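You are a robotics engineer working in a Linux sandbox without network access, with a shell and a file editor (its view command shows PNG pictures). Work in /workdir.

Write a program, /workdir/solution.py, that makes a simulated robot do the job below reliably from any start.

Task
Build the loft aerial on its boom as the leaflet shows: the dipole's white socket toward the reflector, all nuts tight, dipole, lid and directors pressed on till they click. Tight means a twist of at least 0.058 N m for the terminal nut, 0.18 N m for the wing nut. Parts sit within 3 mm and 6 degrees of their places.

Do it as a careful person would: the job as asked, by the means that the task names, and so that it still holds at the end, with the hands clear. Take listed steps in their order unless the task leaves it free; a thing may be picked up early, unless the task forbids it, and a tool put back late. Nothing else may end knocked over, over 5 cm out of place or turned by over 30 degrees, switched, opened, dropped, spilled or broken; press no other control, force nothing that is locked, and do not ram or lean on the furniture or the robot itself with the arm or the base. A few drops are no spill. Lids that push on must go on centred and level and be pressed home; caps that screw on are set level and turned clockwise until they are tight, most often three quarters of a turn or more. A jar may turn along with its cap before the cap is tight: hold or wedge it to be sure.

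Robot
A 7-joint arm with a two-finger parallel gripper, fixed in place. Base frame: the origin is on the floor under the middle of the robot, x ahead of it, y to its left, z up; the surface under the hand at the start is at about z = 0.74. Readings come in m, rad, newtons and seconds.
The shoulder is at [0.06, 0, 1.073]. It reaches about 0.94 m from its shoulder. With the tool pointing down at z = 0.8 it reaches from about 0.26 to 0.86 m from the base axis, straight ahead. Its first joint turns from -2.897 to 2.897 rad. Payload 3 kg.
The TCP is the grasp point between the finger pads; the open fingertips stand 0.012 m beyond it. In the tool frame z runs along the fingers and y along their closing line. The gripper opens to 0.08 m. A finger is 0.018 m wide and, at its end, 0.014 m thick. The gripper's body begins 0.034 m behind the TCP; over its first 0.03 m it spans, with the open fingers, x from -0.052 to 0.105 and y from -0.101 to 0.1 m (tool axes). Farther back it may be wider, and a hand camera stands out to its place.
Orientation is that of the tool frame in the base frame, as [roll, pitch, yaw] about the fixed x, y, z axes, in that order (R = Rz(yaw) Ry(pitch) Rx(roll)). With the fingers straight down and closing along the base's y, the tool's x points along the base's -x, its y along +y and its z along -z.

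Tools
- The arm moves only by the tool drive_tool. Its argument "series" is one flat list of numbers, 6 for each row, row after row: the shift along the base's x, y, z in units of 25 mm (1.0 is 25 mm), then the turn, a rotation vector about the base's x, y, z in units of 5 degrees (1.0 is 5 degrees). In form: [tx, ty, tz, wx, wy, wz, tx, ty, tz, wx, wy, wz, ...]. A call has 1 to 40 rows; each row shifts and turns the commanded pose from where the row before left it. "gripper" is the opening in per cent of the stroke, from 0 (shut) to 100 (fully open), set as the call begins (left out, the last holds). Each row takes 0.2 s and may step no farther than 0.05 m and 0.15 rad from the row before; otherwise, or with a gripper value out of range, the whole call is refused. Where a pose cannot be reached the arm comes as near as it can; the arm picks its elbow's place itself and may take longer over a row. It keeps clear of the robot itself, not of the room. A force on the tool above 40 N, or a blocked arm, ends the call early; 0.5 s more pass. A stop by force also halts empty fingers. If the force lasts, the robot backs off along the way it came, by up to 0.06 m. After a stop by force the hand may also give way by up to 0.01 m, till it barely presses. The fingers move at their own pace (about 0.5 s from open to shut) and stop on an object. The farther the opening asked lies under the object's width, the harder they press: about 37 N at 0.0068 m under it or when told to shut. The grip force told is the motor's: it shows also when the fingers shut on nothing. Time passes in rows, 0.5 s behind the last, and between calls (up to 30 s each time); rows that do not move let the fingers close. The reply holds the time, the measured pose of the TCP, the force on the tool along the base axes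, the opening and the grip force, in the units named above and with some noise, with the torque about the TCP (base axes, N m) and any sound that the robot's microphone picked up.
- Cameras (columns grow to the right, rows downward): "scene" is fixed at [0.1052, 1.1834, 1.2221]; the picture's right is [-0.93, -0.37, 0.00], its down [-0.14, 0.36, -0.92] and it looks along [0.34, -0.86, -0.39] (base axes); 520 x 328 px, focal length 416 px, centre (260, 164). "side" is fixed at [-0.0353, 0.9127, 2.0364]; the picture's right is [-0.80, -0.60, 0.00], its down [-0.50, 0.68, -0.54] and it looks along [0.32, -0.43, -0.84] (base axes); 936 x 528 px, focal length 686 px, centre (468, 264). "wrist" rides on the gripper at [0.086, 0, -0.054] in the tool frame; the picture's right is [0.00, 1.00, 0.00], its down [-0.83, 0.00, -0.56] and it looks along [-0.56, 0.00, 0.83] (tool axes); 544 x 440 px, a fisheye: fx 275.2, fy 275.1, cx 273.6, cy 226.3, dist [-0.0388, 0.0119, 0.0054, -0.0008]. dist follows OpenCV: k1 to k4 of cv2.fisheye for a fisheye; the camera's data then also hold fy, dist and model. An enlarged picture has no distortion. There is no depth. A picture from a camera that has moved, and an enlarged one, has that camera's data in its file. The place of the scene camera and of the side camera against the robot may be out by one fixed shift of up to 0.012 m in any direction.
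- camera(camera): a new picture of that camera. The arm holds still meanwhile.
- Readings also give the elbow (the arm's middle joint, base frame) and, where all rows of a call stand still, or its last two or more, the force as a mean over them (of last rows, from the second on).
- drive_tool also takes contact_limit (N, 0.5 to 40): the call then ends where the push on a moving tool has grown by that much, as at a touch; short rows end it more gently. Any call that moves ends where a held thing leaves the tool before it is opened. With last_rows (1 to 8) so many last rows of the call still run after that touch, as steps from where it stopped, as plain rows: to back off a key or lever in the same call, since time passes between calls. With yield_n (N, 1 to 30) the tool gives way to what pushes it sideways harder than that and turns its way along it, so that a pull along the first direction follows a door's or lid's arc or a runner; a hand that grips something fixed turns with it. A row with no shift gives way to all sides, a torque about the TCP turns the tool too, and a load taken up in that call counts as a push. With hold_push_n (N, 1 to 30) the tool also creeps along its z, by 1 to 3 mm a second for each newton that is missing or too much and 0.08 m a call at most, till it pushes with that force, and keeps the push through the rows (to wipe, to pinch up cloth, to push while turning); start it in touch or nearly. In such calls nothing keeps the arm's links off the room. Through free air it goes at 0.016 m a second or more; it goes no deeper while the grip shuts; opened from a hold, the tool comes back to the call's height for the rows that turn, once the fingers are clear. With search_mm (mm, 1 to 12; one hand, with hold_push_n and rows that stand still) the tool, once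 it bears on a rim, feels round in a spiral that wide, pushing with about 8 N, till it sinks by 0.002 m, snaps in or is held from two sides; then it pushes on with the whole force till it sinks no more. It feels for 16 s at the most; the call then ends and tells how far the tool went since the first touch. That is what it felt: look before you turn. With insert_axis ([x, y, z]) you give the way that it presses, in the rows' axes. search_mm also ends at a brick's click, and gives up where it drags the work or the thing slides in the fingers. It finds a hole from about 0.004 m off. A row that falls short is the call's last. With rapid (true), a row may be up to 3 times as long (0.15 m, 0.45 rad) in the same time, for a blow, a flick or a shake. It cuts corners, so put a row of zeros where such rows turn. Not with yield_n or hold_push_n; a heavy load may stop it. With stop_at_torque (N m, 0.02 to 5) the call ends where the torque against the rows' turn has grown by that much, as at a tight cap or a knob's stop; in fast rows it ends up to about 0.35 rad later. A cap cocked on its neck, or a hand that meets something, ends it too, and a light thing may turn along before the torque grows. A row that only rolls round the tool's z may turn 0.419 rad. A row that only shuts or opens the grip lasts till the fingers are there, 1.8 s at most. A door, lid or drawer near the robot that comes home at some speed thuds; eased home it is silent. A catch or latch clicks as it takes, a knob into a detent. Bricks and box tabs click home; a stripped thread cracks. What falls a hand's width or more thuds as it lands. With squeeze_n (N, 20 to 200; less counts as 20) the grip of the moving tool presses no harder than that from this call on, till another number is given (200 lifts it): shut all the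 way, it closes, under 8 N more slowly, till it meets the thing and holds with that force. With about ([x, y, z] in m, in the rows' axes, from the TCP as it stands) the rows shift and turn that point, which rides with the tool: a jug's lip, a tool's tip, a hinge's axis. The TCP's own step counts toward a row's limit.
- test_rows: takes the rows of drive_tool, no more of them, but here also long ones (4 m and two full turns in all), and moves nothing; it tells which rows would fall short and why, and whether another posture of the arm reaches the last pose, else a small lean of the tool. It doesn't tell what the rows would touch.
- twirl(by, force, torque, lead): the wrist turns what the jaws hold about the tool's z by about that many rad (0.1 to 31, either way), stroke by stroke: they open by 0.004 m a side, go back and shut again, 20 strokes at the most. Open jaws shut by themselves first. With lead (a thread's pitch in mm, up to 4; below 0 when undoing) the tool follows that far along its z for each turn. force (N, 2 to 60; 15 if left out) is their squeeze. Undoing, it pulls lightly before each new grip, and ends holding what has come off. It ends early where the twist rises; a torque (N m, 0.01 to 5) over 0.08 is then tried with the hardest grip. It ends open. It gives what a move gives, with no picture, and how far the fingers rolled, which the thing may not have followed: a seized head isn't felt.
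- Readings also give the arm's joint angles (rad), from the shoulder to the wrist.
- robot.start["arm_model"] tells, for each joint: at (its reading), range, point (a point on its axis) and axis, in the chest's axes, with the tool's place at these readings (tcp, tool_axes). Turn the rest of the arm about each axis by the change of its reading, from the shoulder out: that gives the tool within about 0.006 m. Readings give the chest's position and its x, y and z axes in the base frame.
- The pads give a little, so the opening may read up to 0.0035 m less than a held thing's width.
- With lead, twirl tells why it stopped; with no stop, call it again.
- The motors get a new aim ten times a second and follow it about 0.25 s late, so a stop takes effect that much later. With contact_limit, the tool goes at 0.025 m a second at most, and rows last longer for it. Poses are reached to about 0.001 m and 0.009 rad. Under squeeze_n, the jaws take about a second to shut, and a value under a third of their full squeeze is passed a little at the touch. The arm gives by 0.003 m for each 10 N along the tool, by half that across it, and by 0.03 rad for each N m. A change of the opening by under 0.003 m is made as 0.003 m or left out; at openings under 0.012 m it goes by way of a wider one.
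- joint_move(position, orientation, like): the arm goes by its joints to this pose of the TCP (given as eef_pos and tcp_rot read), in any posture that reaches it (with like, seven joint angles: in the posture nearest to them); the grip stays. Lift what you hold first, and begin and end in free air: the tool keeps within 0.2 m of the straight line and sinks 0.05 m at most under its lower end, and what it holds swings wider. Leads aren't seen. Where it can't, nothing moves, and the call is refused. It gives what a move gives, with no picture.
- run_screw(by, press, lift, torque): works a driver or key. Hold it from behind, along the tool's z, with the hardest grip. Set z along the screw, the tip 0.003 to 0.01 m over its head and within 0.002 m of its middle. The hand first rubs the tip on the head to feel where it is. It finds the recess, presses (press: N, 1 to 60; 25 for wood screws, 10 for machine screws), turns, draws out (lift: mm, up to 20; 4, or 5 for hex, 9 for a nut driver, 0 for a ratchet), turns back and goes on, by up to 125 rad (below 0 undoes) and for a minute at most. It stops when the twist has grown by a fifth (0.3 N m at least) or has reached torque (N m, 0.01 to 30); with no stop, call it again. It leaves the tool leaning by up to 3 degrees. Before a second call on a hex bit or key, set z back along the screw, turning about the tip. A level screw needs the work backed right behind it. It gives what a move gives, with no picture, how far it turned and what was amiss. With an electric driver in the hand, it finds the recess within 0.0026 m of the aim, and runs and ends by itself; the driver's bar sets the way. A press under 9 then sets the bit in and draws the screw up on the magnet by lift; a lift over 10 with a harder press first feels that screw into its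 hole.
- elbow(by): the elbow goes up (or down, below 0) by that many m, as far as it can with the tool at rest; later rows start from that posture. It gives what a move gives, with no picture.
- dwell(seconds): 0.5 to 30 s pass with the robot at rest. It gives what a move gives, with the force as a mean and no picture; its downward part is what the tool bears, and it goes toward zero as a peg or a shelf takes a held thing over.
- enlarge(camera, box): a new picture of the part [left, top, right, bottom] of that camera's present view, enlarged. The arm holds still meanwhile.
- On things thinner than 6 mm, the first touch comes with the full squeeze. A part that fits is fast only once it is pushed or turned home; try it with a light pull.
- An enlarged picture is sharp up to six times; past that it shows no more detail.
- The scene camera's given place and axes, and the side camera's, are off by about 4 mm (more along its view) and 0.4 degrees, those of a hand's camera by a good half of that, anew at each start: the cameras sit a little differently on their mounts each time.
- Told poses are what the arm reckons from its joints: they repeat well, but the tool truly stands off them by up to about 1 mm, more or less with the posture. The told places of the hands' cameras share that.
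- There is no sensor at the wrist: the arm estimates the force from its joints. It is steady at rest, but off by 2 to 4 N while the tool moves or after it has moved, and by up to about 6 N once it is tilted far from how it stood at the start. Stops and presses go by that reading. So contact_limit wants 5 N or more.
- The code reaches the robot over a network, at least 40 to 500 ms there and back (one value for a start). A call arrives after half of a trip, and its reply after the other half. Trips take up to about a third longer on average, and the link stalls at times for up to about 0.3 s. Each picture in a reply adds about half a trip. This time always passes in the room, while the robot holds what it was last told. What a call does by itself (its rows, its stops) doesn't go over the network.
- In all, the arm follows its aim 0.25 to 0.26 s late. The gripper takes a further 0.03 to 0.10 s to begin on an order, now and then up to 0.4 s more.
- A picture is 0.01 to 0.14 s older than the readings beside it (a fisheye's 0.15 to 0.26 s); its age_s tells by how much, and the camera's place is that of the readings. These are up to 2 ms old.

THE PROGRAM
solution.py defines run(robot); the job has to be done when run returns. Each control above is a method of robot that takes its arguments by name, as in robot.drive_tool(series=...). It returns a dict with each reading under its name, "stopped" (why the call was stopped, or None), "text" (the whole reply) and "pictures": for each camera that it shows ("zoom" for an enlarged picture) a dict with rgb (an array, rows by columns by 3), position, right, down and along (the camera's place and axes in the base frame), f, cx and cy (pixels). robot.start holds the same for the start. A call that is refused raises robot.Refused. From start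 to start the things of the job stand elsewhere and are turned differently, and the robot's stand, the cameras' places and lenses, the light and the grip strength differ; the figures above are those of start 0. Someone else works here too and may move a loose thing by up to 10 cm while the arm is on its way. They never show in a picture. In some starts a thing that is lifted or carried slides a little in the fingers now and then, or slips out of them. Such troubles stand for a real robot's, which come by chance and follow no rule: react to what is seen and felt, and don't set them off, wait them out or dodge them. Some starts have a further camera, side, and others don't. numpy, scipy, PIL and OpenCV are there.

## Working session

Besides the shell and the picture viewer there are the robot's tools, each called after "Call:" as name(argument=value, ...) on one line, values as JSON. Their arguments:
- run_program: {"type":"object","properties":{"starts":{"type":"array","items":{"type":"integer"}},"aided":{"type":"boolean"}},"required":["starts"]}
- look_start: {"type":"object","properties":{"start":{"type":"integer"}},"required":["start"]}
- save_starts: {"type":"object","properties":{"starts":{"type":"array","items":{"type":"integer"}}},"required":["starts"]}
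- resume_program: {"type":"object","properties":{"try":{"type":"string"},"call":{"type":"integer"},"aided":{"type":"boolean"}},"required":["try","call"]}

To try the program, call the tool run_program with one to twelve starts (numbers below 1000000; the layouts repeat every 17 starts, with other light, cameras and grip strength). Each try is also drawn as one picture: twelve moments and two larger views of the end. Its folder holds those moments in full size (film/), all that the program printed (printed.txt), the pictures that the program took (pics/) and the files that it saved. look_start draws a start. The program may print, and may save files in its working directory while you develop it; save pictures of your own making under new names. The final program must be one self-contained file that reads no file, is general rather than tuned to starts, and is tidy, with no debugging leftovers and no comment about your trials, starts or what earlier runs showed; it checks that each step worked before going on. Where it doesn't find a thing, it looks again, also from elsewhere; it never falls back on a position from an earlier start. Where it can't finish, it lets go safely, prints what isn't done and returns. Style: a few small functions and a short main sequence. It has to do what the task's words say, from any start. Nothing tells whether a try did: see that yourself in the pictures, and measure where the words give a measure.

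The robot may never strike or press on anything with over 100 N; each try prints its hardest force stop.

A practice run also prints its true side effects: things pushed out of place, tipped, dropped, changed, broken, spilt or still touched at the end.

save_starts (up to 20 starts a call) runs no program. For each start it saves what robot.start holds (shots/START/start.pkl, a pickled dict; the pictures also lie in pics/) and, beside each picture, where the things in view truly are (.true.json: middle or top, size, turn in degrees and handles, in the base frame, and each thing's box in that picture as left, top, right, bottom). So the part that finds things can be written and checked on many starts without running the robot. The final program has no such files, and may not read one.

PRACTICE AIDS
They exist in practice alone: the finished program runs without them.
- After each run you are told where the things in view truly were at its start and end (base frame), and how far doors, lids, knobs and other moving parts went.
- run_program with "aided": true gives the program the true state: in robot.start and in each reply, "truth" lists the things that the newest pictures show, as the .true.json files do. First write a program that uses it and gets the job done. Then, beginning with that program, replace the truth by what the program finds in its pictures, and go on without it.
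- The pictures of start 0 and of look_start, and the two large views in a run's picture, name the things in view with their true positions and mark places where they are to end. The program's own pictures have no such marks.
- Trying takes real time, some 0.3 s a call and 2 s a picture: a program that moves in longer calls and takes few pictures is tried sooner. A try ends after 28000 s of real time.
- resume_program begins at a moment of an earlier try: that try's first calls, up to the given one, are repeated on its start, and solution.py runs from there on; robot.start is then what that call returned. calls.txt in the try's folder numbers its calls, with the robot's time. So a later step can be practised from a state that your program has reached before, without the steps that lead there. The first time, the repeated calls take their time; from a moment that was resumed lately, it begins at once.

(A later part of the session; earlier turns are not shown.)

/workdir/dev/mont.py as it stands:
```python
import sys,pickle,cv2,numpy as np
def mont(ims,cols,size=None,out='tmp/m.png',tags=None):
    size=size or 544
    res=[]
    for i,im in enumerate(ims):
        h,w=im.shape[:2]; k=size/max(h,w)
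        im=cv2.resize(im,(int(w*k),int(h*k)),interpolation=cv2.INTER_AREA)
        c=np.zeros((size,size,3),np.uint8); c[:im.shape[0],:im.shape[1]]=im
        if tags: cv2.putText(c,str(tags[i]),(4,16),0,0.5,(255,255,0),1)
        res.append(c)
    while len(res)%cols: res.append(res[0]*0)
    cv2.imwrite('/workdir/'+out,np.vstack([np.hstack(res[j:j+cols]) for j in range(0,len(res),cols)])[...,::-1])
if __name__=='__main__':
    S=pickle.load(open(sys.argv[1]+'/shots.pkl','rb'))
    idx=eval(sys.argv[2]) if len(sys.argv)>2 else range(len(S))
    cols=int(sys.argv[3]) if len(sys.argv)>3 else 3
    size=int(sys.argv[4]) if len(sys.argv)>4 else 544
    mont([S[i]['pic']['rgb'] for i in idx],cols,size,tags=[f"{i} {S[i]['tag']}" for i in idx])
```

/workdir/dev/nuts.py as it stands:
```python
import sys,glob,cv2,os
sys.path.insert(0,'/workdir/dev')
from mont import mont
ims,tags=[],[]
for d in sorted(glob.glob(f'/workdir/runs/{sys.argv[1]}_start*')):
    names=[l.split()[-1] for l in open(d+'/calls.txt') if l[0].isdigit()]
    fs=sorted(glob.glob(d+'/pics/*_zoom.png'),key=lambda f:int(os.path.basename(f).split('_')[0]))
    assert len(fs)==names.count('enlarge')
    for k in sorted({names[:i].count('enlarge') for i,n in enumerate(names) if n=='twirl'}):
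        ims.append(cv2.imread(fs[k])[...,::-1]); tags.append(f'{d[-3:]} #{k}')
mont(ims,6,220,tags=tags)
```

Call:
run_program(starts=[334,335,336,337,338,339,340,341,342,343,344,345])

```text
start 334: the program ran to its end; ended at 2430 s after 1120 calls; force stops 0; side effects: none; picture: runs/060_start334/film.png
truly, at the start (base frame, m): matching board middle [0.382, -0.485, 0.747], turned 139.0 degrees; reflector screen middle [0.361, 0.279, 0.785], turned -134.0 degrees; long director middle [0.477, -0.572, 0.754], turned 4.0 degrees; long director middle [0.662, -0.618, 0.75], turned -93.0 degrees; medium director middle [0.302, -0.52, 0.754], turned -5.0 degrees; medium director middle [0.531, -0.506, 0.75], turned 180.0 degrees; short director middle [0.387, -0.625, 0.75], turned -140.0 degrees; short director middle [0.363, -0.303, 0.75], turned -66.0 degrees; short director middle [0.647, -0.4, 0.75], turned 118.0 degrees; folded dipole middle [0.495, -0.089, 0.758], turned 164.0 degrees; terminal nut middle [0.515, -0.259, 0.747], turned 132.0 degrees; terminal nut middle [0.402, -0.409, 0.747], turned -128.0 degrees; junction lid middle [0.605, -0.256, 0.755], turned -10.0 degrees; wing nut middle [0.335, 0.013, 0.747], turned -111.0 degrees
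truly, at the end (base frame, m): matching board middle [0.469, -0.065, 0.843], turned 90.0 degrees; reflector screen middle [0.47, 0.028, 0.825], turned -90.0 degrees; long director middle [0.47, -0.125, 0.823], turned -90.0 degrees; long director middle [0.47, -0.175, 0.823], turned 90.0 degrees; medium director middle [0.47, -0.275, 0.823], turned 90.0 degrees; medium director middle [0.47, -0.225, 0.823], turned 90.0 degrees; short director middle [0.47, -0.325, 0.823], turned -90.0 degrees; short director middle [0.47, -0.375, 0.823], turned -90.0 degrees; short director middle [0.47, -0.425, 0.823], turned 90.0 degrees; folded dipole middle [0.47, -0.058, 0.826], turned -90.0 degrees; terminal nut middle [0.489, -0.065, 0.847], turned 17.0 degrees; terminal nut middle [0.451, -0.065, 0.847], turned 68.0 degrees; junction lid middle [0.47, -0.065, 0.847], turned 90.0 degrees; wing nut middle [0.47, 0.015, 0.832], turned -130.0 degrees
Starting again: the wing nut has left the fingers.
Starting again: a move fell short (stopped in row 1: the held thing left the tool).
Starting again: the matching board has left the fingers.
Starting again: a move fell short (stopped in row 4: the held thing left the tool).
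Starting again: the yellow director is not where it was.
The aerial is built.

start 335: the program ran to its end; ended at 2222 s after 1017 calls; force stops 0; side effects: none; picture: runs/060_start335/film.png
truly, at the start (base frame, m): matching board middle [0.463, 0.367, 0.747], turned -83.0 degrees; reflector screen middle [0.132, 0.756, 0.785], turned 149.0 degrees; long director middle [0.559, -0.089, 0.75], turned -136.0 degrees; long director middle [0.787, 0.226, 0.75], turned -13.0 degrees; medium director middle [0.593, 0.105, 0.75], turned -135.0 degrees; medium director middle [0.655, 0.117, 0.754], turned 51.0 degrees; short director middle [0.589, 0.322, 0.75], turned -82.0 degrees; short director middle [0.714, 0.137, 0.75], turned -140.0 degrees; short director middle [0.5, 0.08, 0.754], turned 36.0 degrees; folded dipole middle [0.165, 0.598, 0.758], turned -44.0 degrees; terminal nut middle [0.466, 0.039, 0.747], turned 59.0 degrees; terminal nut middle [0.393, 0.204, 0.747], turned -77.0 degrees; junction lid middle [0.182, 0.337, 0.755], turned 20.0 degrees; wing nut middle [0.319, 0.386, 0.747], turned -31.0 degrees
truly, at the end (base frame, m): matching board middle [0.308, 0.428, 0.843], turned -45.0 degrees; reflector screen middle [0.242, 0.494, 0.825], turned -45.0 degrees; long director middle [0.35, 0.385, 0.823], turned 135.0 degrees; long director middle [0.385, 0.35, 0.823], turned 135.0 degrees; medium director middle [0.456, 0.279, 0.823], turned -45.0 degrees; medium director middle [0.421, 0.315, 0.823], turned -45.0 degrees; short director middle [0.562, 0.173, 0.823], turned -45.0 degrees; short director middle [0.527, 0.209, 0.823], turned -45.0 degrees; short director middle [0.491, 0.244, 0.823], turned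 -46.0 degrees; folded dipole middle [0.303, 0.433, 0.826], turned -45.0 degrees; terminal nut middle [0.294, 0.414, 0.847], turned 67.0 degrees; terminal nut middle [0.321, 0.441, 0.847], turned -135.0 degrees; junction lid middle [0.308, 0.428, 0.847], turned 135.0 degrees; wing nut middle [0.251, 0.484, 0.832], turned -90.0 degrees
The aerial is built.

start 336: the program ran to its end; ended at 2640 s after 1120 calls; force stops 0; side effects: none; picture: runs/060_start336/film.png
truly, at the start (base frame, m): matching board middle [0.64, 0.139, 0.747], turned -116.0 degrees; reflector screen middle [0.721, 0.631, 0.785], turned 112.0 degrees; long director middle [0.656, 0.012, 0.75], turned 34.0 degrees; long director middle [0.891, -0.323, 0.75], turned 162.0 degrees; medium director middle [0.553, -0.255, 0.75], turned -176.0 degrees; medium director middle [0.786, -0.307, 0.75], turned -157.0 degrees; short director middle [0.605, -0.19, 0.754], turned 0.0 degrees; short director middle [0.781, 0.118, 0.75], turned -158.0 degrees; short director middle [0.721, -0.12, 0.75], turned -106.0 degrees; folded dipole middle [0.715, 0.447, 0.758], turned 81.0 degrees; terminal nut middle [0.818, 0.244, 0.747], turned -174.0 degrees; terminal nut middle [0.674, -0.234, 0.747], turned -171.0 degrees; junction lid middle [0.611, 0.252, 0.755], turned 147.0 degrees; wing nut middle [0.536, 0.28, 0.747], turned -10.0 degrees
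truly, at the end (base frame, m): matching board middle [0.721, 0.285, 0.843], turned 90.0 degrees; reflector screen middle [0.72, 0.378, 0.825], turned -90.0 degrees; long director middle [0.72, 0.225, 0.823], turned -90.0 degrees; long director middle [0.72, 0.175, 0.823], turned -90.0 degrees; medium director middle [0.72, 0.125, 0.823], turned 90.0 degrees; medium director middle [0.72, 0.075, 0.823], turned 90.0 degrees; short director middle [0.72, -0.025, 0.823], turned -90.0 degrees; short director middle [0.72, 0.025, 0.823], turned -90.0 degrees; short director middle [0.72, -0.075, 0.823], turned 90.0 degrees; folded dipole middle [0.72, 0.292, 0.826], turned -90.0 degrees; terminal nut middle [0.701, 0.285, 0.847], turned 145.0 degrees; terminal nut middle [0.739, 0.285, 0.847], turned 116.0 degrees; junction lid middle [0.72, 0.285, 0.847], turned -90.0 degrees; wing nut middle [0.72, 0.365, 0.832], turned -147.0 degrees; aerial leaflet middle [0.997, 0.045, 0.873], turned -101.0 degrees
Starting again: the terminal nut is not where it was.
Starting again: the yellow director did not come up with the hand.
The aerial is built.

start 337: the program ran to its end; ended at 2758 s after 1332 calls; force stops 0; side effects: none; picture: runs/060_start337/film.png
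truly, at the start (base frame, m): matching board middle [0.236, 0.313, 0.747], turned 111.0 degrees; reflector screen middle [0.097, 0.819, 0.785], turned 140.0 degrees; long director middle [0.541, 0.189, 0.75], turned -170.0 degrees; long director middle [0.737, 0.386, 0.75], turned -82.0 degrees; medium director middle [0.478, 0.088, 0.75], turned 55.0 degrees; medium director middle [0.517, 0.356, 0.75], turned 40.0 degrees; short director middle [0.381, 0.29, 0.75], turned -145.0 degrees; short director middle [0.632, 0.238, 0.75], turned -130.0 degrees; short director middle [0.631, 0.435, 0.75], turned -50.0 degrees; folded dipole middle [0.39, 0.605, 0.758], turned 52.0 degrees; terminal nut middle [0.312, 0.359, 0.747], turned -59.0 degrees; terminal nut middle [0.368, 0.227, 0.747], turned -41.0 degrees; junction lid middle [0.188, 0.438, 0.755], turned -132.0 degrees; wing nut middle [0.296, 0.469, 0.747], turned 89.0 degrees
truly, at the end (base frame, m): matching board middle [0.237, 0.57, 0.843], turned 135.0 degrees; reflector screen middle [0.171, 0.635, 0.825], turned -45.0 degrees; long director middle [0.279, 0.527, 0.823], turned -45.0 degrees; long director middle [0.315, 0.491, 0.823], turned -45.0 degrees; medium director middle [0.385, 0.421, 0.823], turned -45.0 degrees; medium director middle [0.35, 0.456, 0.823], turned 135.0 degrees; short director middle [0.456, 0.35, 0.823], turned 135.0 degrees; short director middle [0.421, 0.385, 0.823], turned -45.0 degrees; short director middle [0.491, 0.315, 0.823], turned -45.0 degrees; folded dipole middle [0.232, 0.574, 0.826], turned -45.0 degrees; terminal nut middle [0.25, 0.583, 0.847], turned 49.0 degrees; terminal nut middle [0.223, 0.556, 0.847], turned 47.0 degrees; junction lid middle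 [0.237, 0.569, 0.847], turned -45.0 degrees; wing nut middle [0.18, 0.626, 0.832], turned 84.0 degrees; aerial leaflet middle [0.543, 0.724, 0.873], turned -41.0 degrees
Starting again: a move fell short (stopped in row 23: the held thing left the tool).
Starting again: the lid is not where it was.
Starting again: the red director has left the fingers.
Starting again: a move fell short (stopped in row 5: the held thing left the tool).
Starting again: a move fell short (stopped in row 40: the held thing left the tool).
Starting again: the lid did not come up with the hand.
The aerial is built.

start 338: the program ran to its end; ended at 2749 s after 1209 calls; force stops 0; side effects: none; picture: runs/060_start338/film.png
truly, at the start (base frame, m): matching board middle [0.66, 0.248, 0.747], turned -177.0 degrees; reflector screen middle [0.496, 0.706, 0.785], turned -79.0 degrees; long director middle [0.541, -0.131, 0.754], turned -5.0 degrees; long director middle [0.879, -0.109, 0.75], turned -159.0 degrees; medium director middle [0.408, -0.118, 0.75], turned 11.0 degrees; medium director middle [0.749, -0.192, 0.75], turned -147.0 degrees; short director middle [0.481, -0.087, 0.75], turned 175.0 degrees; short director middle [0.734, -0.024, 0.754], turned -1.0 degrees; short director middle [0.645, 0.06, 0.75], turned 127.0 degrees; folded dipole middle [0.667, 0.49, 0.758], turned 147.0 degrees; terminal nut middle [0.492, 0.035, 0.747], turned 96.0 degrees; terminal nut middle [0.598, -0.109, 0.747], turned 160.0 degrees; junction lid middle [0.527, 0.178, 0.755], turned 22.0 degrees; wing nut middle [0.437, 0.398, 0.747], turned -22.0 degrees
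truly, at the end (base frame, m): matching board middle [0.571, 0.385, 0.843], turned -90.0 degrees; reflector screen middle [0.57, 0.478, 0.825], turned -90.0 degrees; long director middle [0.57, 0.275, 0.823], turned -90.0 degrees; long director middle [0.57, 0.325, 0.823], turned 90.0 degrees; medium director middle [0.57, 0.225, 0.823], turned -90.0 degrees; medium director middle [0.57, 0.175, 0.823], turned 89.0 degrees; short director middle [0.57, 0.125, 0.823], turned -89.0 degrees; short director middle [0.57, 0.025, 0.823], turned -90.0 degrees; short director middle [0.57, 0.075, 0.823], turned 90.0 degrees; folded dipole middle [0.57, 0.392, 0.826], turned -90.0 degrees; terminal nut middle [0.551, 0.385, 0.847], turned 94.0 degrees; junction lid middle [0.57, 0.385, 0.847], turned 90.0 degrees; wing nut middle [0.57, 0.465, 0.832], turned 39.0 degrees
Starting again: the blue director is not where it was.
Starting again: the blue director touched down early.
Starting again: a move fell short (stopped in row 22: the held thing left the tool).
Starting again: there is no clear way for the hand.
Starting again: a move fell short (stopped in row 16: the held thing left the tool).
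The aerial is built.

start 339: the program ran to its end; ended at 2854 s after 1110 calls; force stops 0; side effects: none; picture: runs/060_start339/film.png
truly, at the start (base frame, m): matching board middle [0.469, 0.365, 0.747], turned 56.0 degrees; reflector screen middle [0.451, 0.73, 0.785], turned 94.0 degrees; long director middle [0.396, -0.098, 0.754], turned -10.0 degrees; long director middle [0.65, -0.082, 0.75], turned -80.0 degrees; medium director middle [0.466, -0.183, 0.75], turned -175.0 degrees; medium director middle [0.489, 0.046, 0.75], turned -174.0 degrees; short director middle [0.354, 0.295, 0.75], turned 109.0 degrees; short director middle [0.57, 0.12, 0.75], turned -7.0 degrees; short director middle [0.285, -0.133, 0.75], turned -96.0 degrees; folded dipole middle [0.469, 0.591, 0.758], turned -85.0 degrees; terminal nut middle [0.276, 0.037, 0.747], turned -79.0 degrees; terminal nut middle [0.368, 0.16, 0.747], turned 170.0 degrees; junction lid middle [0.476, 0.277, 0.755], turned -74.0 degrees; wing nut middle [0.252, 0.385, 0.747], turned 32.0 degrees; aerial leaflet middle [0.734, 0.291, 0.873], turned -93.0 degrees
truly, at the end (base frame, m): matching board middle [0.419, 0.384, 0.843], turned 90.0 degrees; reflector screen middle [0.42, 0.478, 0.825], turned -90.0 degrees; long director middle [0.42, 0.325, 0.823], turned 90.0 degrees; long director middle [0.42, 0.275, 0.823], turned 89.0 degrees; medium director middle [0.42, 0.175, 0.823], turned 90.0 degrees; medium director middle [0.42, 0.225, 0.823], turned 90.0 degrees; short director middle [0.42, 0.125, 0.823], turned -90.0 degrees; short director middle [0.42, 0.025, 0.823], turned -90.0 degrees; short director middle [0.42, 0.075, 0.823], turned -90.0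 degrees; folded dipole middle [0.42, 0.392, 0.826], turned -90.0 degrees; terminal nut middle [0.401, 0.385, 0.847], turned -108.0 degrees; terminal nut middle [0.439, 0.385, 0.847], turned 35.0 degrees; junction lid middle [0.42, 0.385, 0.847], turned -90.0 degrees; wing nut middle [0.42, 0.465, 0.832], turned -142.0 degrees; aerial leaflet middle [0.734, 0.291, 0.873], turned -93.0 degrees
Starting again: a move fell short (stopped in row 8: the held thing left the tool).
Starting again: the red director did not come up with the hand.
The aerial is built.

start 340: the program ran to its end; ended at 2735 s after 1022 calls; force stops 0; side effects: none; picture: runs/060_start340/film.png
truly, at the start (base frame, m): matching board middle [0.544, 0.032, 0.747], turned -45.0 degrees; reflector screen middle [0.462, 0.713, 0.785], turned -107.0 degrees; long director middle [0.391, -0.052, 0.75], turned -16.0 degrees; long director middle [0.733, 0.018, 0.75], turned -90.0 degrees; medium director middle [0.249, -0.042, 0.75], turned 173.0 degrees; medium director middle [0.459, -0.124, 0.754], turned 1.0 degrees; short director middle [0.302, -0.142, 0.754], turned -3.0 degrees; short director middle [0.607, -0.085, 0.754], turned -7.0 degrees; short director middle [0.317, 0.117, 0.75], turned 36.0 degrees; folded dipole middle [0.399, 0.481, 0.758], turned -28.0 degrees; terminal nut middle [0.5, 0.134, 0.747], turned 5.0 degrees; terminal nut middle [0.459, 0.262, 0.747], turned 123.0 degrees; junction lid middle [0.312, 0.272, 0.755], turned -29.0 degrees; wing nut middle [0.534, 0.407, 0.747], turned -113.0 degrees
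truly, at the end (base frame, m): matching board middle [0.421, 0.385, 0.843], turned -90.0 degrees; reflector screen middle [0.42, 0.479, 0.825], turned -90.0 degrees; long director middle [0.42, 0.275, 0.823], turned 90.0 degrees; long director middle [0.42, 0.325, 0.823], turned -90.0 degrees; medium director middle [0.42, 0.175, 0.823], turned -90.0 degrees; medium director middle [0.42, 0.225, 0.823], turned -90.0 degrees; short director middle [0.42, 0.125, 0.823], turned -90.0 degrees; short director middle [0.42, 0.075, 0.823], turned 89.0 degrees; short director middle [0.42, 0.025, 0.823], turned -90.0 degrees; folded dipole middle [0.42, 0.392, 0.826], turned -90.0 degrees; terminal nut middle [0.401, 0.385, 0.847], turned 171.0 degrees; junction lid middle [0.42, 0.385, 0.847], turned -90.0 degrees; wing nut middle [0.42, 0.465, 0.832], turned -142.0 degrees; aerial leaflet middle [0.687, 0.34, 0.873], turned -95.0 degrees
The aerial is built.

start 341: the program ran to its end; ended at 2321 s after 987 calls; force stops 0; side effects: none; picture: runs/060_start341/film.png
truly, at the start (base frame, m): matching board middle [0.354, 0.51, 0.747], turned -43.0 degrees; reflector screen middle [0.107, 0.833, 0.785], turned 136.0 degrees; long director middle [0.54, 0.386, 0.75], turned 156.0 degrees; long director middle [0.695, 0.307, 0.754], turned 51.0 degrees; medium director middle [0.559, 0.245, 0.75], turned -46.0 degrees; medium director middle [0.702, 0.45, 0.75], turned -142.0 degrees; short director middle [0.468, 0.114, 0.754], turned 60.0 degrees; short director middle [0.63, 0.173, 0.75], turned 62.0 degrees; short director middle [0.296, 0.388, 0.75], turned -90.0 degrees; folded dipole middle [0.166, 0.715, 0.758], turned 126.0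 degrees; terminal nut middle [0.378, 0.212, 0.747], turned -96.0 degrees; terminal nut middle [0.289, 0.267, 0.747], turned 10.0 degrees; junction lid middle [0.29, 0.61, 0.755], turned -176.0 degrees; wing nut middle [0.101, 0.451, 0.747], turned 52.0 degrees
truly, at the end (base frame, m): matching board middle [0.238, 0.569, 0.843], turned 135.0 degrees; reflector screen middle [0.17, 0.636, 0.825], turned -45.0 degrees; long director middle [0.279, 0.527, 0.823], turned -45.0 degrees; long director middle [0.315, 0.491, 0.823], turned 136.0 degrees; medium director middle [0.35, 0.456, 0.823], turned -45.0 degrees; medium director middle [0.385, 0.421, 0.823], turned -45.0 degrees; short director middle [0.421, 0.385, 0.823], turned -45.0 degrees; short director middle [0.456, 0.35, 0.823], turned 135.0 degrees; short director middle [0.491, 0.315, 0.823], turned 135.0 degrees; folded dipole middle [0.232, 0.574, 0.826], turned -45.0 degrees; terminal nut middle [0.223, 0.556, 0.847], turned -68.0 degrees; terminal nut middle [0.25, 0.583, 0.847], turned 160.0 degrees; junction lid middle [0.237, 0.569, 0.847], turned 135.0 degrees; wing nut middle [0.18, 0.626, 0.832], turned 97.0 degrees; aerial leaflet middle [0.524, 0.722, 0.873], turned -45.0 degrees
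Starting again: the wing nut has shifted in the fingers.
The aerial is built.

start 342: the program ran to its end; ended at 2179 s after 971 calls; force stops 0; side effects: none; picture: runs/060_start342/film.png
truly, at the start (base frame, m): matching board middle [0.417, 0.592, 0.747], turned -107.0 degrees; reflector screen middle [-0.066, 0.815, 0.785], turned 142.0 degrees; long director middle [0.293, 0.369, 0.75], turned -114.0 degrees; long director middle [0.632, 0.354, 0.75], turned 51.0 degrees; medium director middle [0.477, 0.302, 0.75], turned -40.0 degrees; medium director middle [0.633, 0.241, 0.754], turned 48.0 degrees; short director middle [0.534, 0.179, 0.75], turned -124.0 degrees; short director middle [0.645, 0.288, 0.754], turned 45.0 degrees; short director middle [0.781, 0.497, 0.75], turned 86.0 degrees; folded dipole middle [0.149, 0.757, 0.758], turned 138.0 degrees; terminal nut middle [0.404, 0.477, 0.747], turned -133.0 degrees; terminal nut middle [0.455, 0.45, 0.747], turned 93.0 degrees; junction lid middle [0.284, 0.696, 0.755], turned 132.0 degrees; wing nut middle [0.153, 0.41, 0.747], turned 161.0 degrees; aerial leaflet middle [0.54, 0.72, 0.873], turned -34.0 degrees
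truly, at the end (base frame, m): matching board middle [0.237, 0.57, 0.843], turned 135.0 degrees; reflector screen middle [0.171, 0.635, 0.825], turned -45.0 degrees; long director middle [0.315, 0.491, 0.823], turned -45.0 degrees; long director middle [0.279, 0.527, 0.823], turned -45.0 degrees; medium director middle [0.35, 0.456, 0.823], turned 135.0 degrees; medium director middle [0.385, 0.421, 0.823], turned -45.0 degrees; short director middle [0.456, 0.35, 0.823], turned 135.0 degrees; short director middle [0.491, 0.315, 0.823], turned -45.0 degrees; short director middle [0.421, 0.385, 0.823], turned 135.0 degrees; folded dipole middle [0.232, 0.574, 0.826], turned -45.0 degrees; junction lid middle [0.237, 0.569, 0.847], turned -45.0 degrees; wing nut middle [0.18, 0.626, 0.832], turned 92.0 degrees; aerial leaflet middle [0.54, 0.72, 0.873], turned -34.0 degrees
The aerial is built.

start 343: the program ran to its end; ended at 2306 s after 1055 calls; force stops 0; side effects: none; picture: runs/060_start343/film.png
truly, at the start (base frame, m): matching board middle [0.37, 0.529, 0.747], turned 139.0 degrees; reflector screen middle [0.081, 0.827, 0.785], turned -63.0 degrees; long director middle [0.624, 0.08, 0.75], turned -135.0 degrees; long director middle [0.722, 0.407, 0.75], turned -5.0 degrees; medium director middle [0.454, 0.193, 0.75], turned -41.0 degrees; medium director middle [0.709, 0.246, 0.75], turned -141.0 degrees; short director middle [0.264, 0.304, 0.75], turned -83.0 degrees; short director middle [0.494, 0.408, 0.75], turned -108.0 degrees; short director middle [0.597, -0.012, 0.75], turned -147.0 degrees; folded dipole middle [0.079, 0.606, 0.758], turned -61.0 degrees; terminal nut middle [0.127, 0.458, 0.747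], turned -92.0 degrees; terminal nut middle [0.531, 0.053, 0.747], turned 140.0 degrees; junction lid middle [0.214, 0.403, 0.755], turned 146.0 degrees; wing nut middle [0.35, 0.63, 0.747], turned -87.0 degrees
truly, at the end (base frame, m): matching board middle [0.236, 0.499, 0.843], turned 135.0 degrees; reflector screen middle [0.17, 0.565, 0.825], turned -45.0 degrees; long director middle [0.279, 0.456, 0.823], turned 135.0 degrees; long director middle [0.315, 0.421, 0.823], turned 135.0 degrees; medium director middle [0.35, 0.385, 0.823], turned -45.0 degrees; medium director middle [0.385, 0.35, 0.823], turned -45.0 degrees; short director middle [0.491, 0.244, 0.823], turned 135.0 degrees; short director middle [0.456, 0.279, 0.823], turned -45.0 degrees; short director middle [0.421, 0.315, 0.823], turned -45.0 degrees; folded dipole middle [0.232, 0.503, 0.826], turned -45.0 degrees; terminal nut middle [0.223, 0.485, 0.847], turned -67.0 degrees; terminal nut middle [0.25, 0.512, 0.847], turned -29.0 degrees; junction lid middle [0.237, 0.499, 0.847], turned 135.0 degrees; wing nut middle [0.18, 0.555, 0.832], turned 88.0 degrees; aerial leaflet middle [0.528, 0.653, 0.873], turned -48.0 degrees
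Starting again: there is no clear way for the hand.
The aerial is built.

start 344: the program ran to its end; ended at 2393 s after 1021 calls; force stops 1, the hardest at 40 N; side effects: none; picture: runs/060_start344/film.png
truly, at the start (base frame, m): matching board middle [0.407, 0.509, 0.747], turned -69.0 degrees; reflector screen middle [-0.04, 0.802, 0.785], turned 144.0 degrees; long director middle [0.596, 0.267, 0.754], turned 69.0 degrees; long director middle [0.471, 0.131, 0.75], turned -135.0 degrees; medium director middle [0.315, 0.267, 0.75], turned 37.0 degrees; medium director middle [0.567, 0.174, 0.75], turned 50.0 degrees; short director middle [0.43, 0.328, 0.754], turned 77.0 degrees; short director middle [0.677, 0.495, 0.75], turned -153.0 degrees; short director middle [0.351, 0.544, 0.75], turned 132.0 degrees; folded dipole middle [0.267, 0.691, 0.758], turned -125.0 degrees; terminal nut middle [0.202, 0.381, 0.747], turned -176.0 degrees; terminal nut middle [0.251, 0.527, 0.747], turned 94.0 degrees; junction lid middle [0.282, 0.411, 0.755], turned -154.0 degrees; wing nut middle [0.021, 0.587, 0.747], turned -161.0 degrees
truly, at the end (base frame, m): matching board middle [0.202, 0.606, 0.843], turned -45.0 degrees; reflector screen middle [0.135, 0.671, 0.825], turned -45.0 degrees; long director middle [0.244, 0.562, 0.823], turned 135.0 degrees; long director middle [0.279, 0.527, 0.823], turned -45.0 degrees; medium director middle [0.35, 0.456, 0.823], turned 135.0 degrees; medium director middle [0.315, 0.491, 0.823], turned -45.0 degrees; short director middle [0.385, 0.421, 0.823], turned -45.0 degrees; short director middle [0.456, 0.35, 0.823], turned -45.0 degrees; short director middle [0.421, 0.385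, 0.823], turned 135.0 degrees; folded dipole middle [0.197, 0.61, 0.826], turned -45.0 degrees; terminal nut middle [0.215, 0.618, 0.847], turned -78.0 degrees; terminal nut middle [0.188, 0.591, 0.847], turned -151.0 degrees; junction lid middle [0.202, 0.605, 0.847], turned -45.0 degrees; wing nut middle [0.145, 0.661, 0.832], turned 88.0 degrees
The aerial is built.

start 345: the program ran to its end; ended at 2426 s after 1031 calls; force stops 0; side effects: none; picture: runs/060_start345/film.png
truly, at the start (base frame, m): matching board middle [0.331, 0.56, 0.747], turned -15.0 degrees; reflector screen middle [-0.025, 0.671, 0.785], turned 47.0 degrees; long director middle [0.571, 0.115, 0.75], turned 55.0 degrees; long director middle [0.746, 0.324, 0.75], turned 178.0 degrees; medium director middle [0.485, 0.066, 0.754], turned 51.0 degrees; medium director middle [0.621, 0.247, 0.754], turned 29.0 degrees; short director middle [0.468, 0.24, 0.75], turned -44.0 degrees; short director middle [0.622, 0.413, 0.75], turned -26.0 degrees; short director middle [0.367, 0.304, 0.75], turned -74.0 degrees; folded dipole middle [0.174, 0.778, 0.758], turned -61.0 degrees; terminal nut middle [0.258, 0.338, 0.747], turned 103.0 degrees; terminal nut middle [0.372, 0.463, 0.747], turned -131.0 degrees; junction lid middle [0.315, 0.424, 0.755], turned -125.0 degrees; wing nut middle [0.109, 0.539, 0.747], turned 69.0 degrees; aerial leaflet middle [0.506, 0.674, 0.873], turned -45.0 degrees
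truly, at the end (base frame, m): matching board middle [0.237, 0.57, 0.843], turned -45.0 degrees; reflector screen middle [0.171, 0.635, 0.825], turned -45.0 degrees; long director middle [0.279, 0.527, 0.823], turned -45.0 degrees; long director middle [0.315, 0.491, 0.823], turned -45.0 degrees; medium director middle [0.385, 0.421, 0.823], turned -45.0 degrees; medium director middle [0.35, 0.456, 0.823], turned -45.0 degrees; short director middle [0.421, 0.385, 0.823], turned -45.0 degrees; short director middle [0.491, 0.315, 0.823], turned -45.0 degrees; short director middle [0.456, 0.35, 0.823], turned -45.0 degrees; folded dipole middle [0.232, 0.574, 0.826], turned -45.0 degrees; terminal nut middle [0.25, 0.583, 0.847], turned -23.0 degrees; terminal nut middle [0.223, 0.556, 0.847], turned 152.0 degrees; junction lid middle [0.237, 0.569, 0.847], turned -45.0 degrees; wing nut middle [0.18, 0.626, 0.832], turned 84.0 degrees; aerial leaflet middle [0.506, 0.674, 0.873], turned -45.0 degrees
Starting again: a move fell short (stopped in row 5: the held thing left the tool).
Starting again: a move fell short (stopped in row 20: the held thing left the tool).
Starting again: the blue director has shifted in the fingers.
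The aerial is built.
```

```bash
cd /workdir; cmp solution.py tmp/final_060.py && cmp solution.py runs/060_start345/solution.py && echo "solution.py = tried version"; python dev/nuts.py 060 && cp tmp/m.png tmp/m1.png; ls runs/060_start344/film; python - <<'EOF'
import sys,glob,cv2,numpy as np
ims=[]
for d in sorted(glob.glob('/workdir/runs/060_start*')):
    im=cv2.imread(d+'/film.png')[600:,:640]; im=cv2.resize(im,(512,320),interpolation=cv2.INTER_AREA)
    cv2.putText(im,d[-3:],(5,22),0,0.7,(0,255,255),2); ims.append(im)
cv2.imwrite('/workdir/tmp/m2.png',np.vstack([np.hstack(ims[i:i+3]) for i in range(0,12,3)]))
EOF
grep -vE "^[0-9]+ [0-9.]+ s [a-z_]+$" runs/060_start344/calls.txt | head; cat runs/060_start344/printed.txt
```

```text
solution.py = tried version
00_0s.png
01_53s.png
02_131s.png
03_212s.png
04_335s.png
05_535s.png
06_739s.png
07_964s.png
08_1247s.png
09_1592s.png
10_1967s.png
11_2393s.png
The aerial is built.
```

View /workdir/tmp/m1.png

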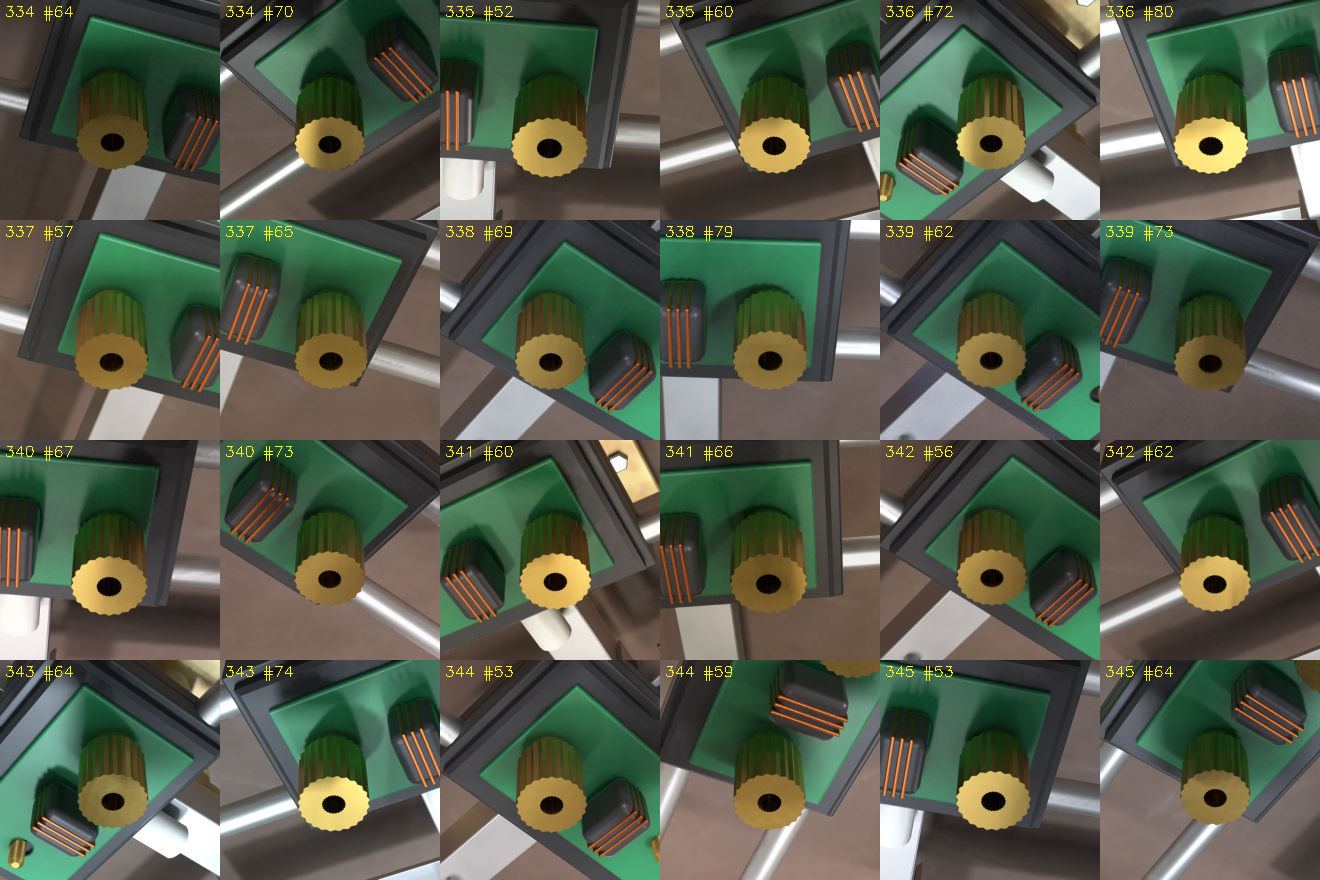

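View /workdir/tmp/m2.png

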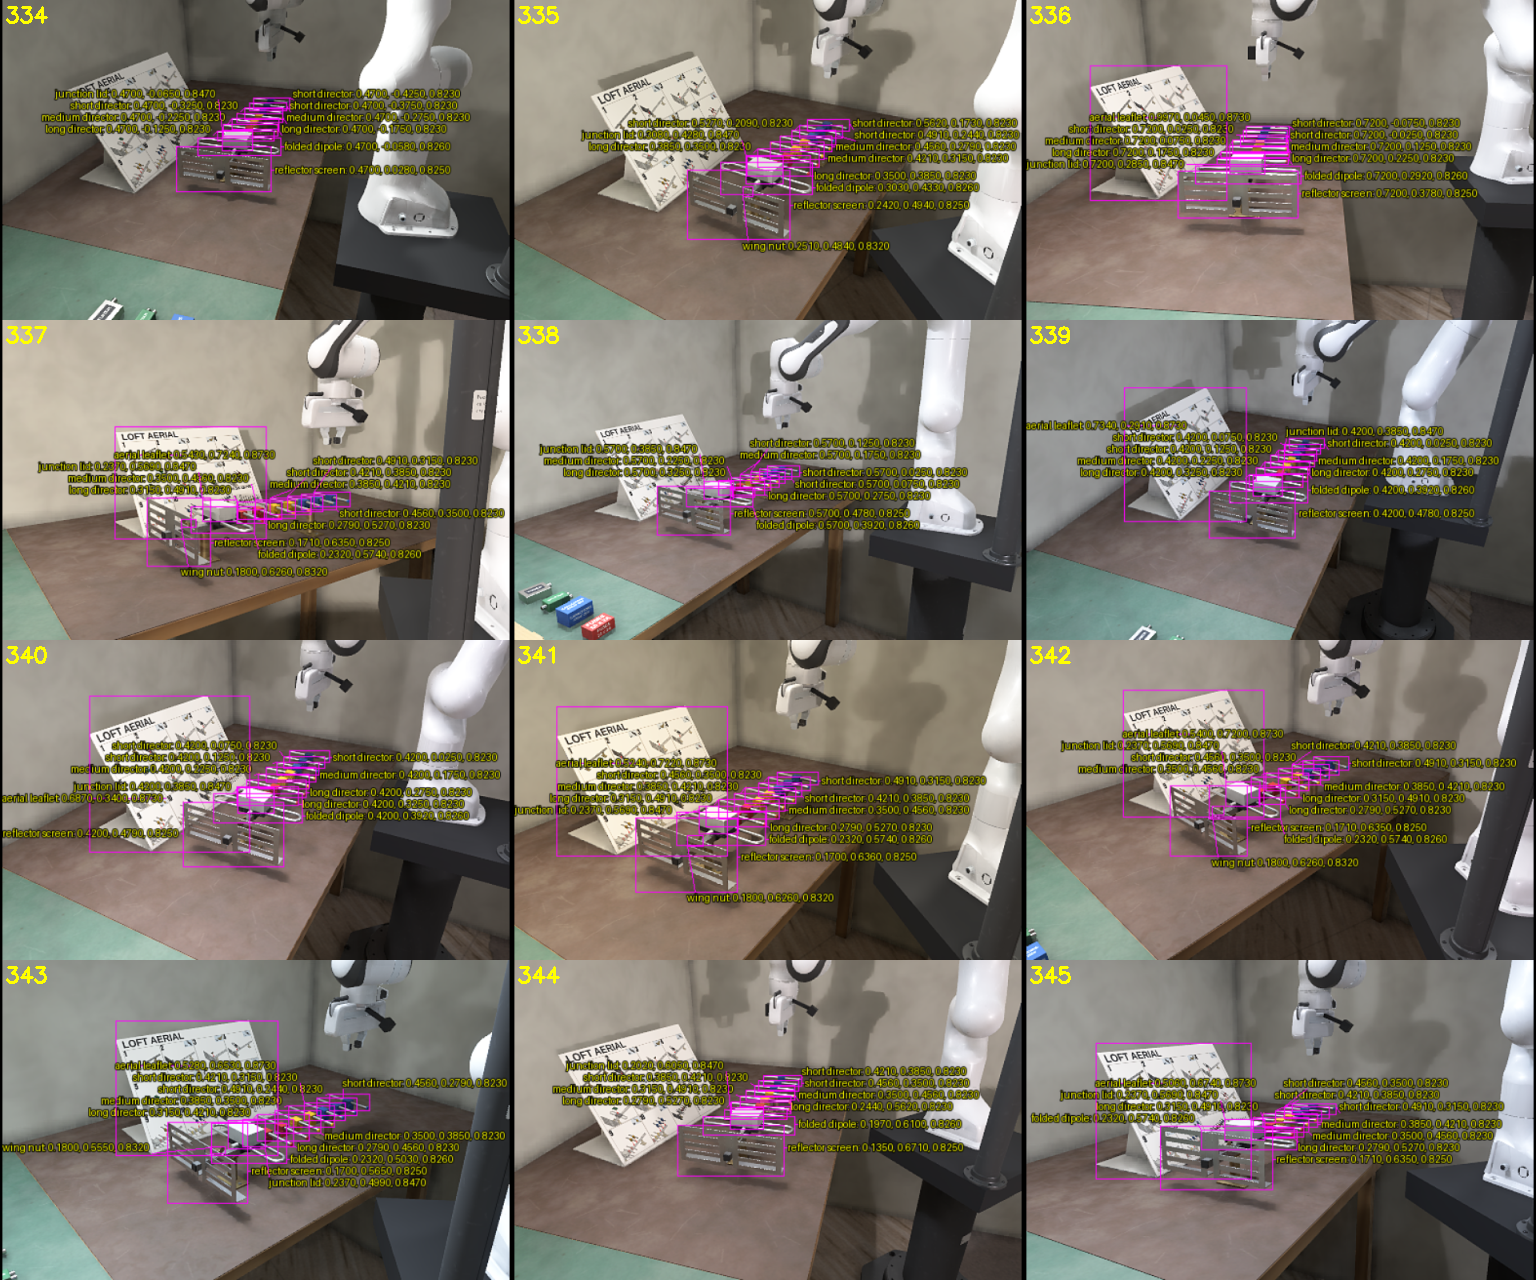

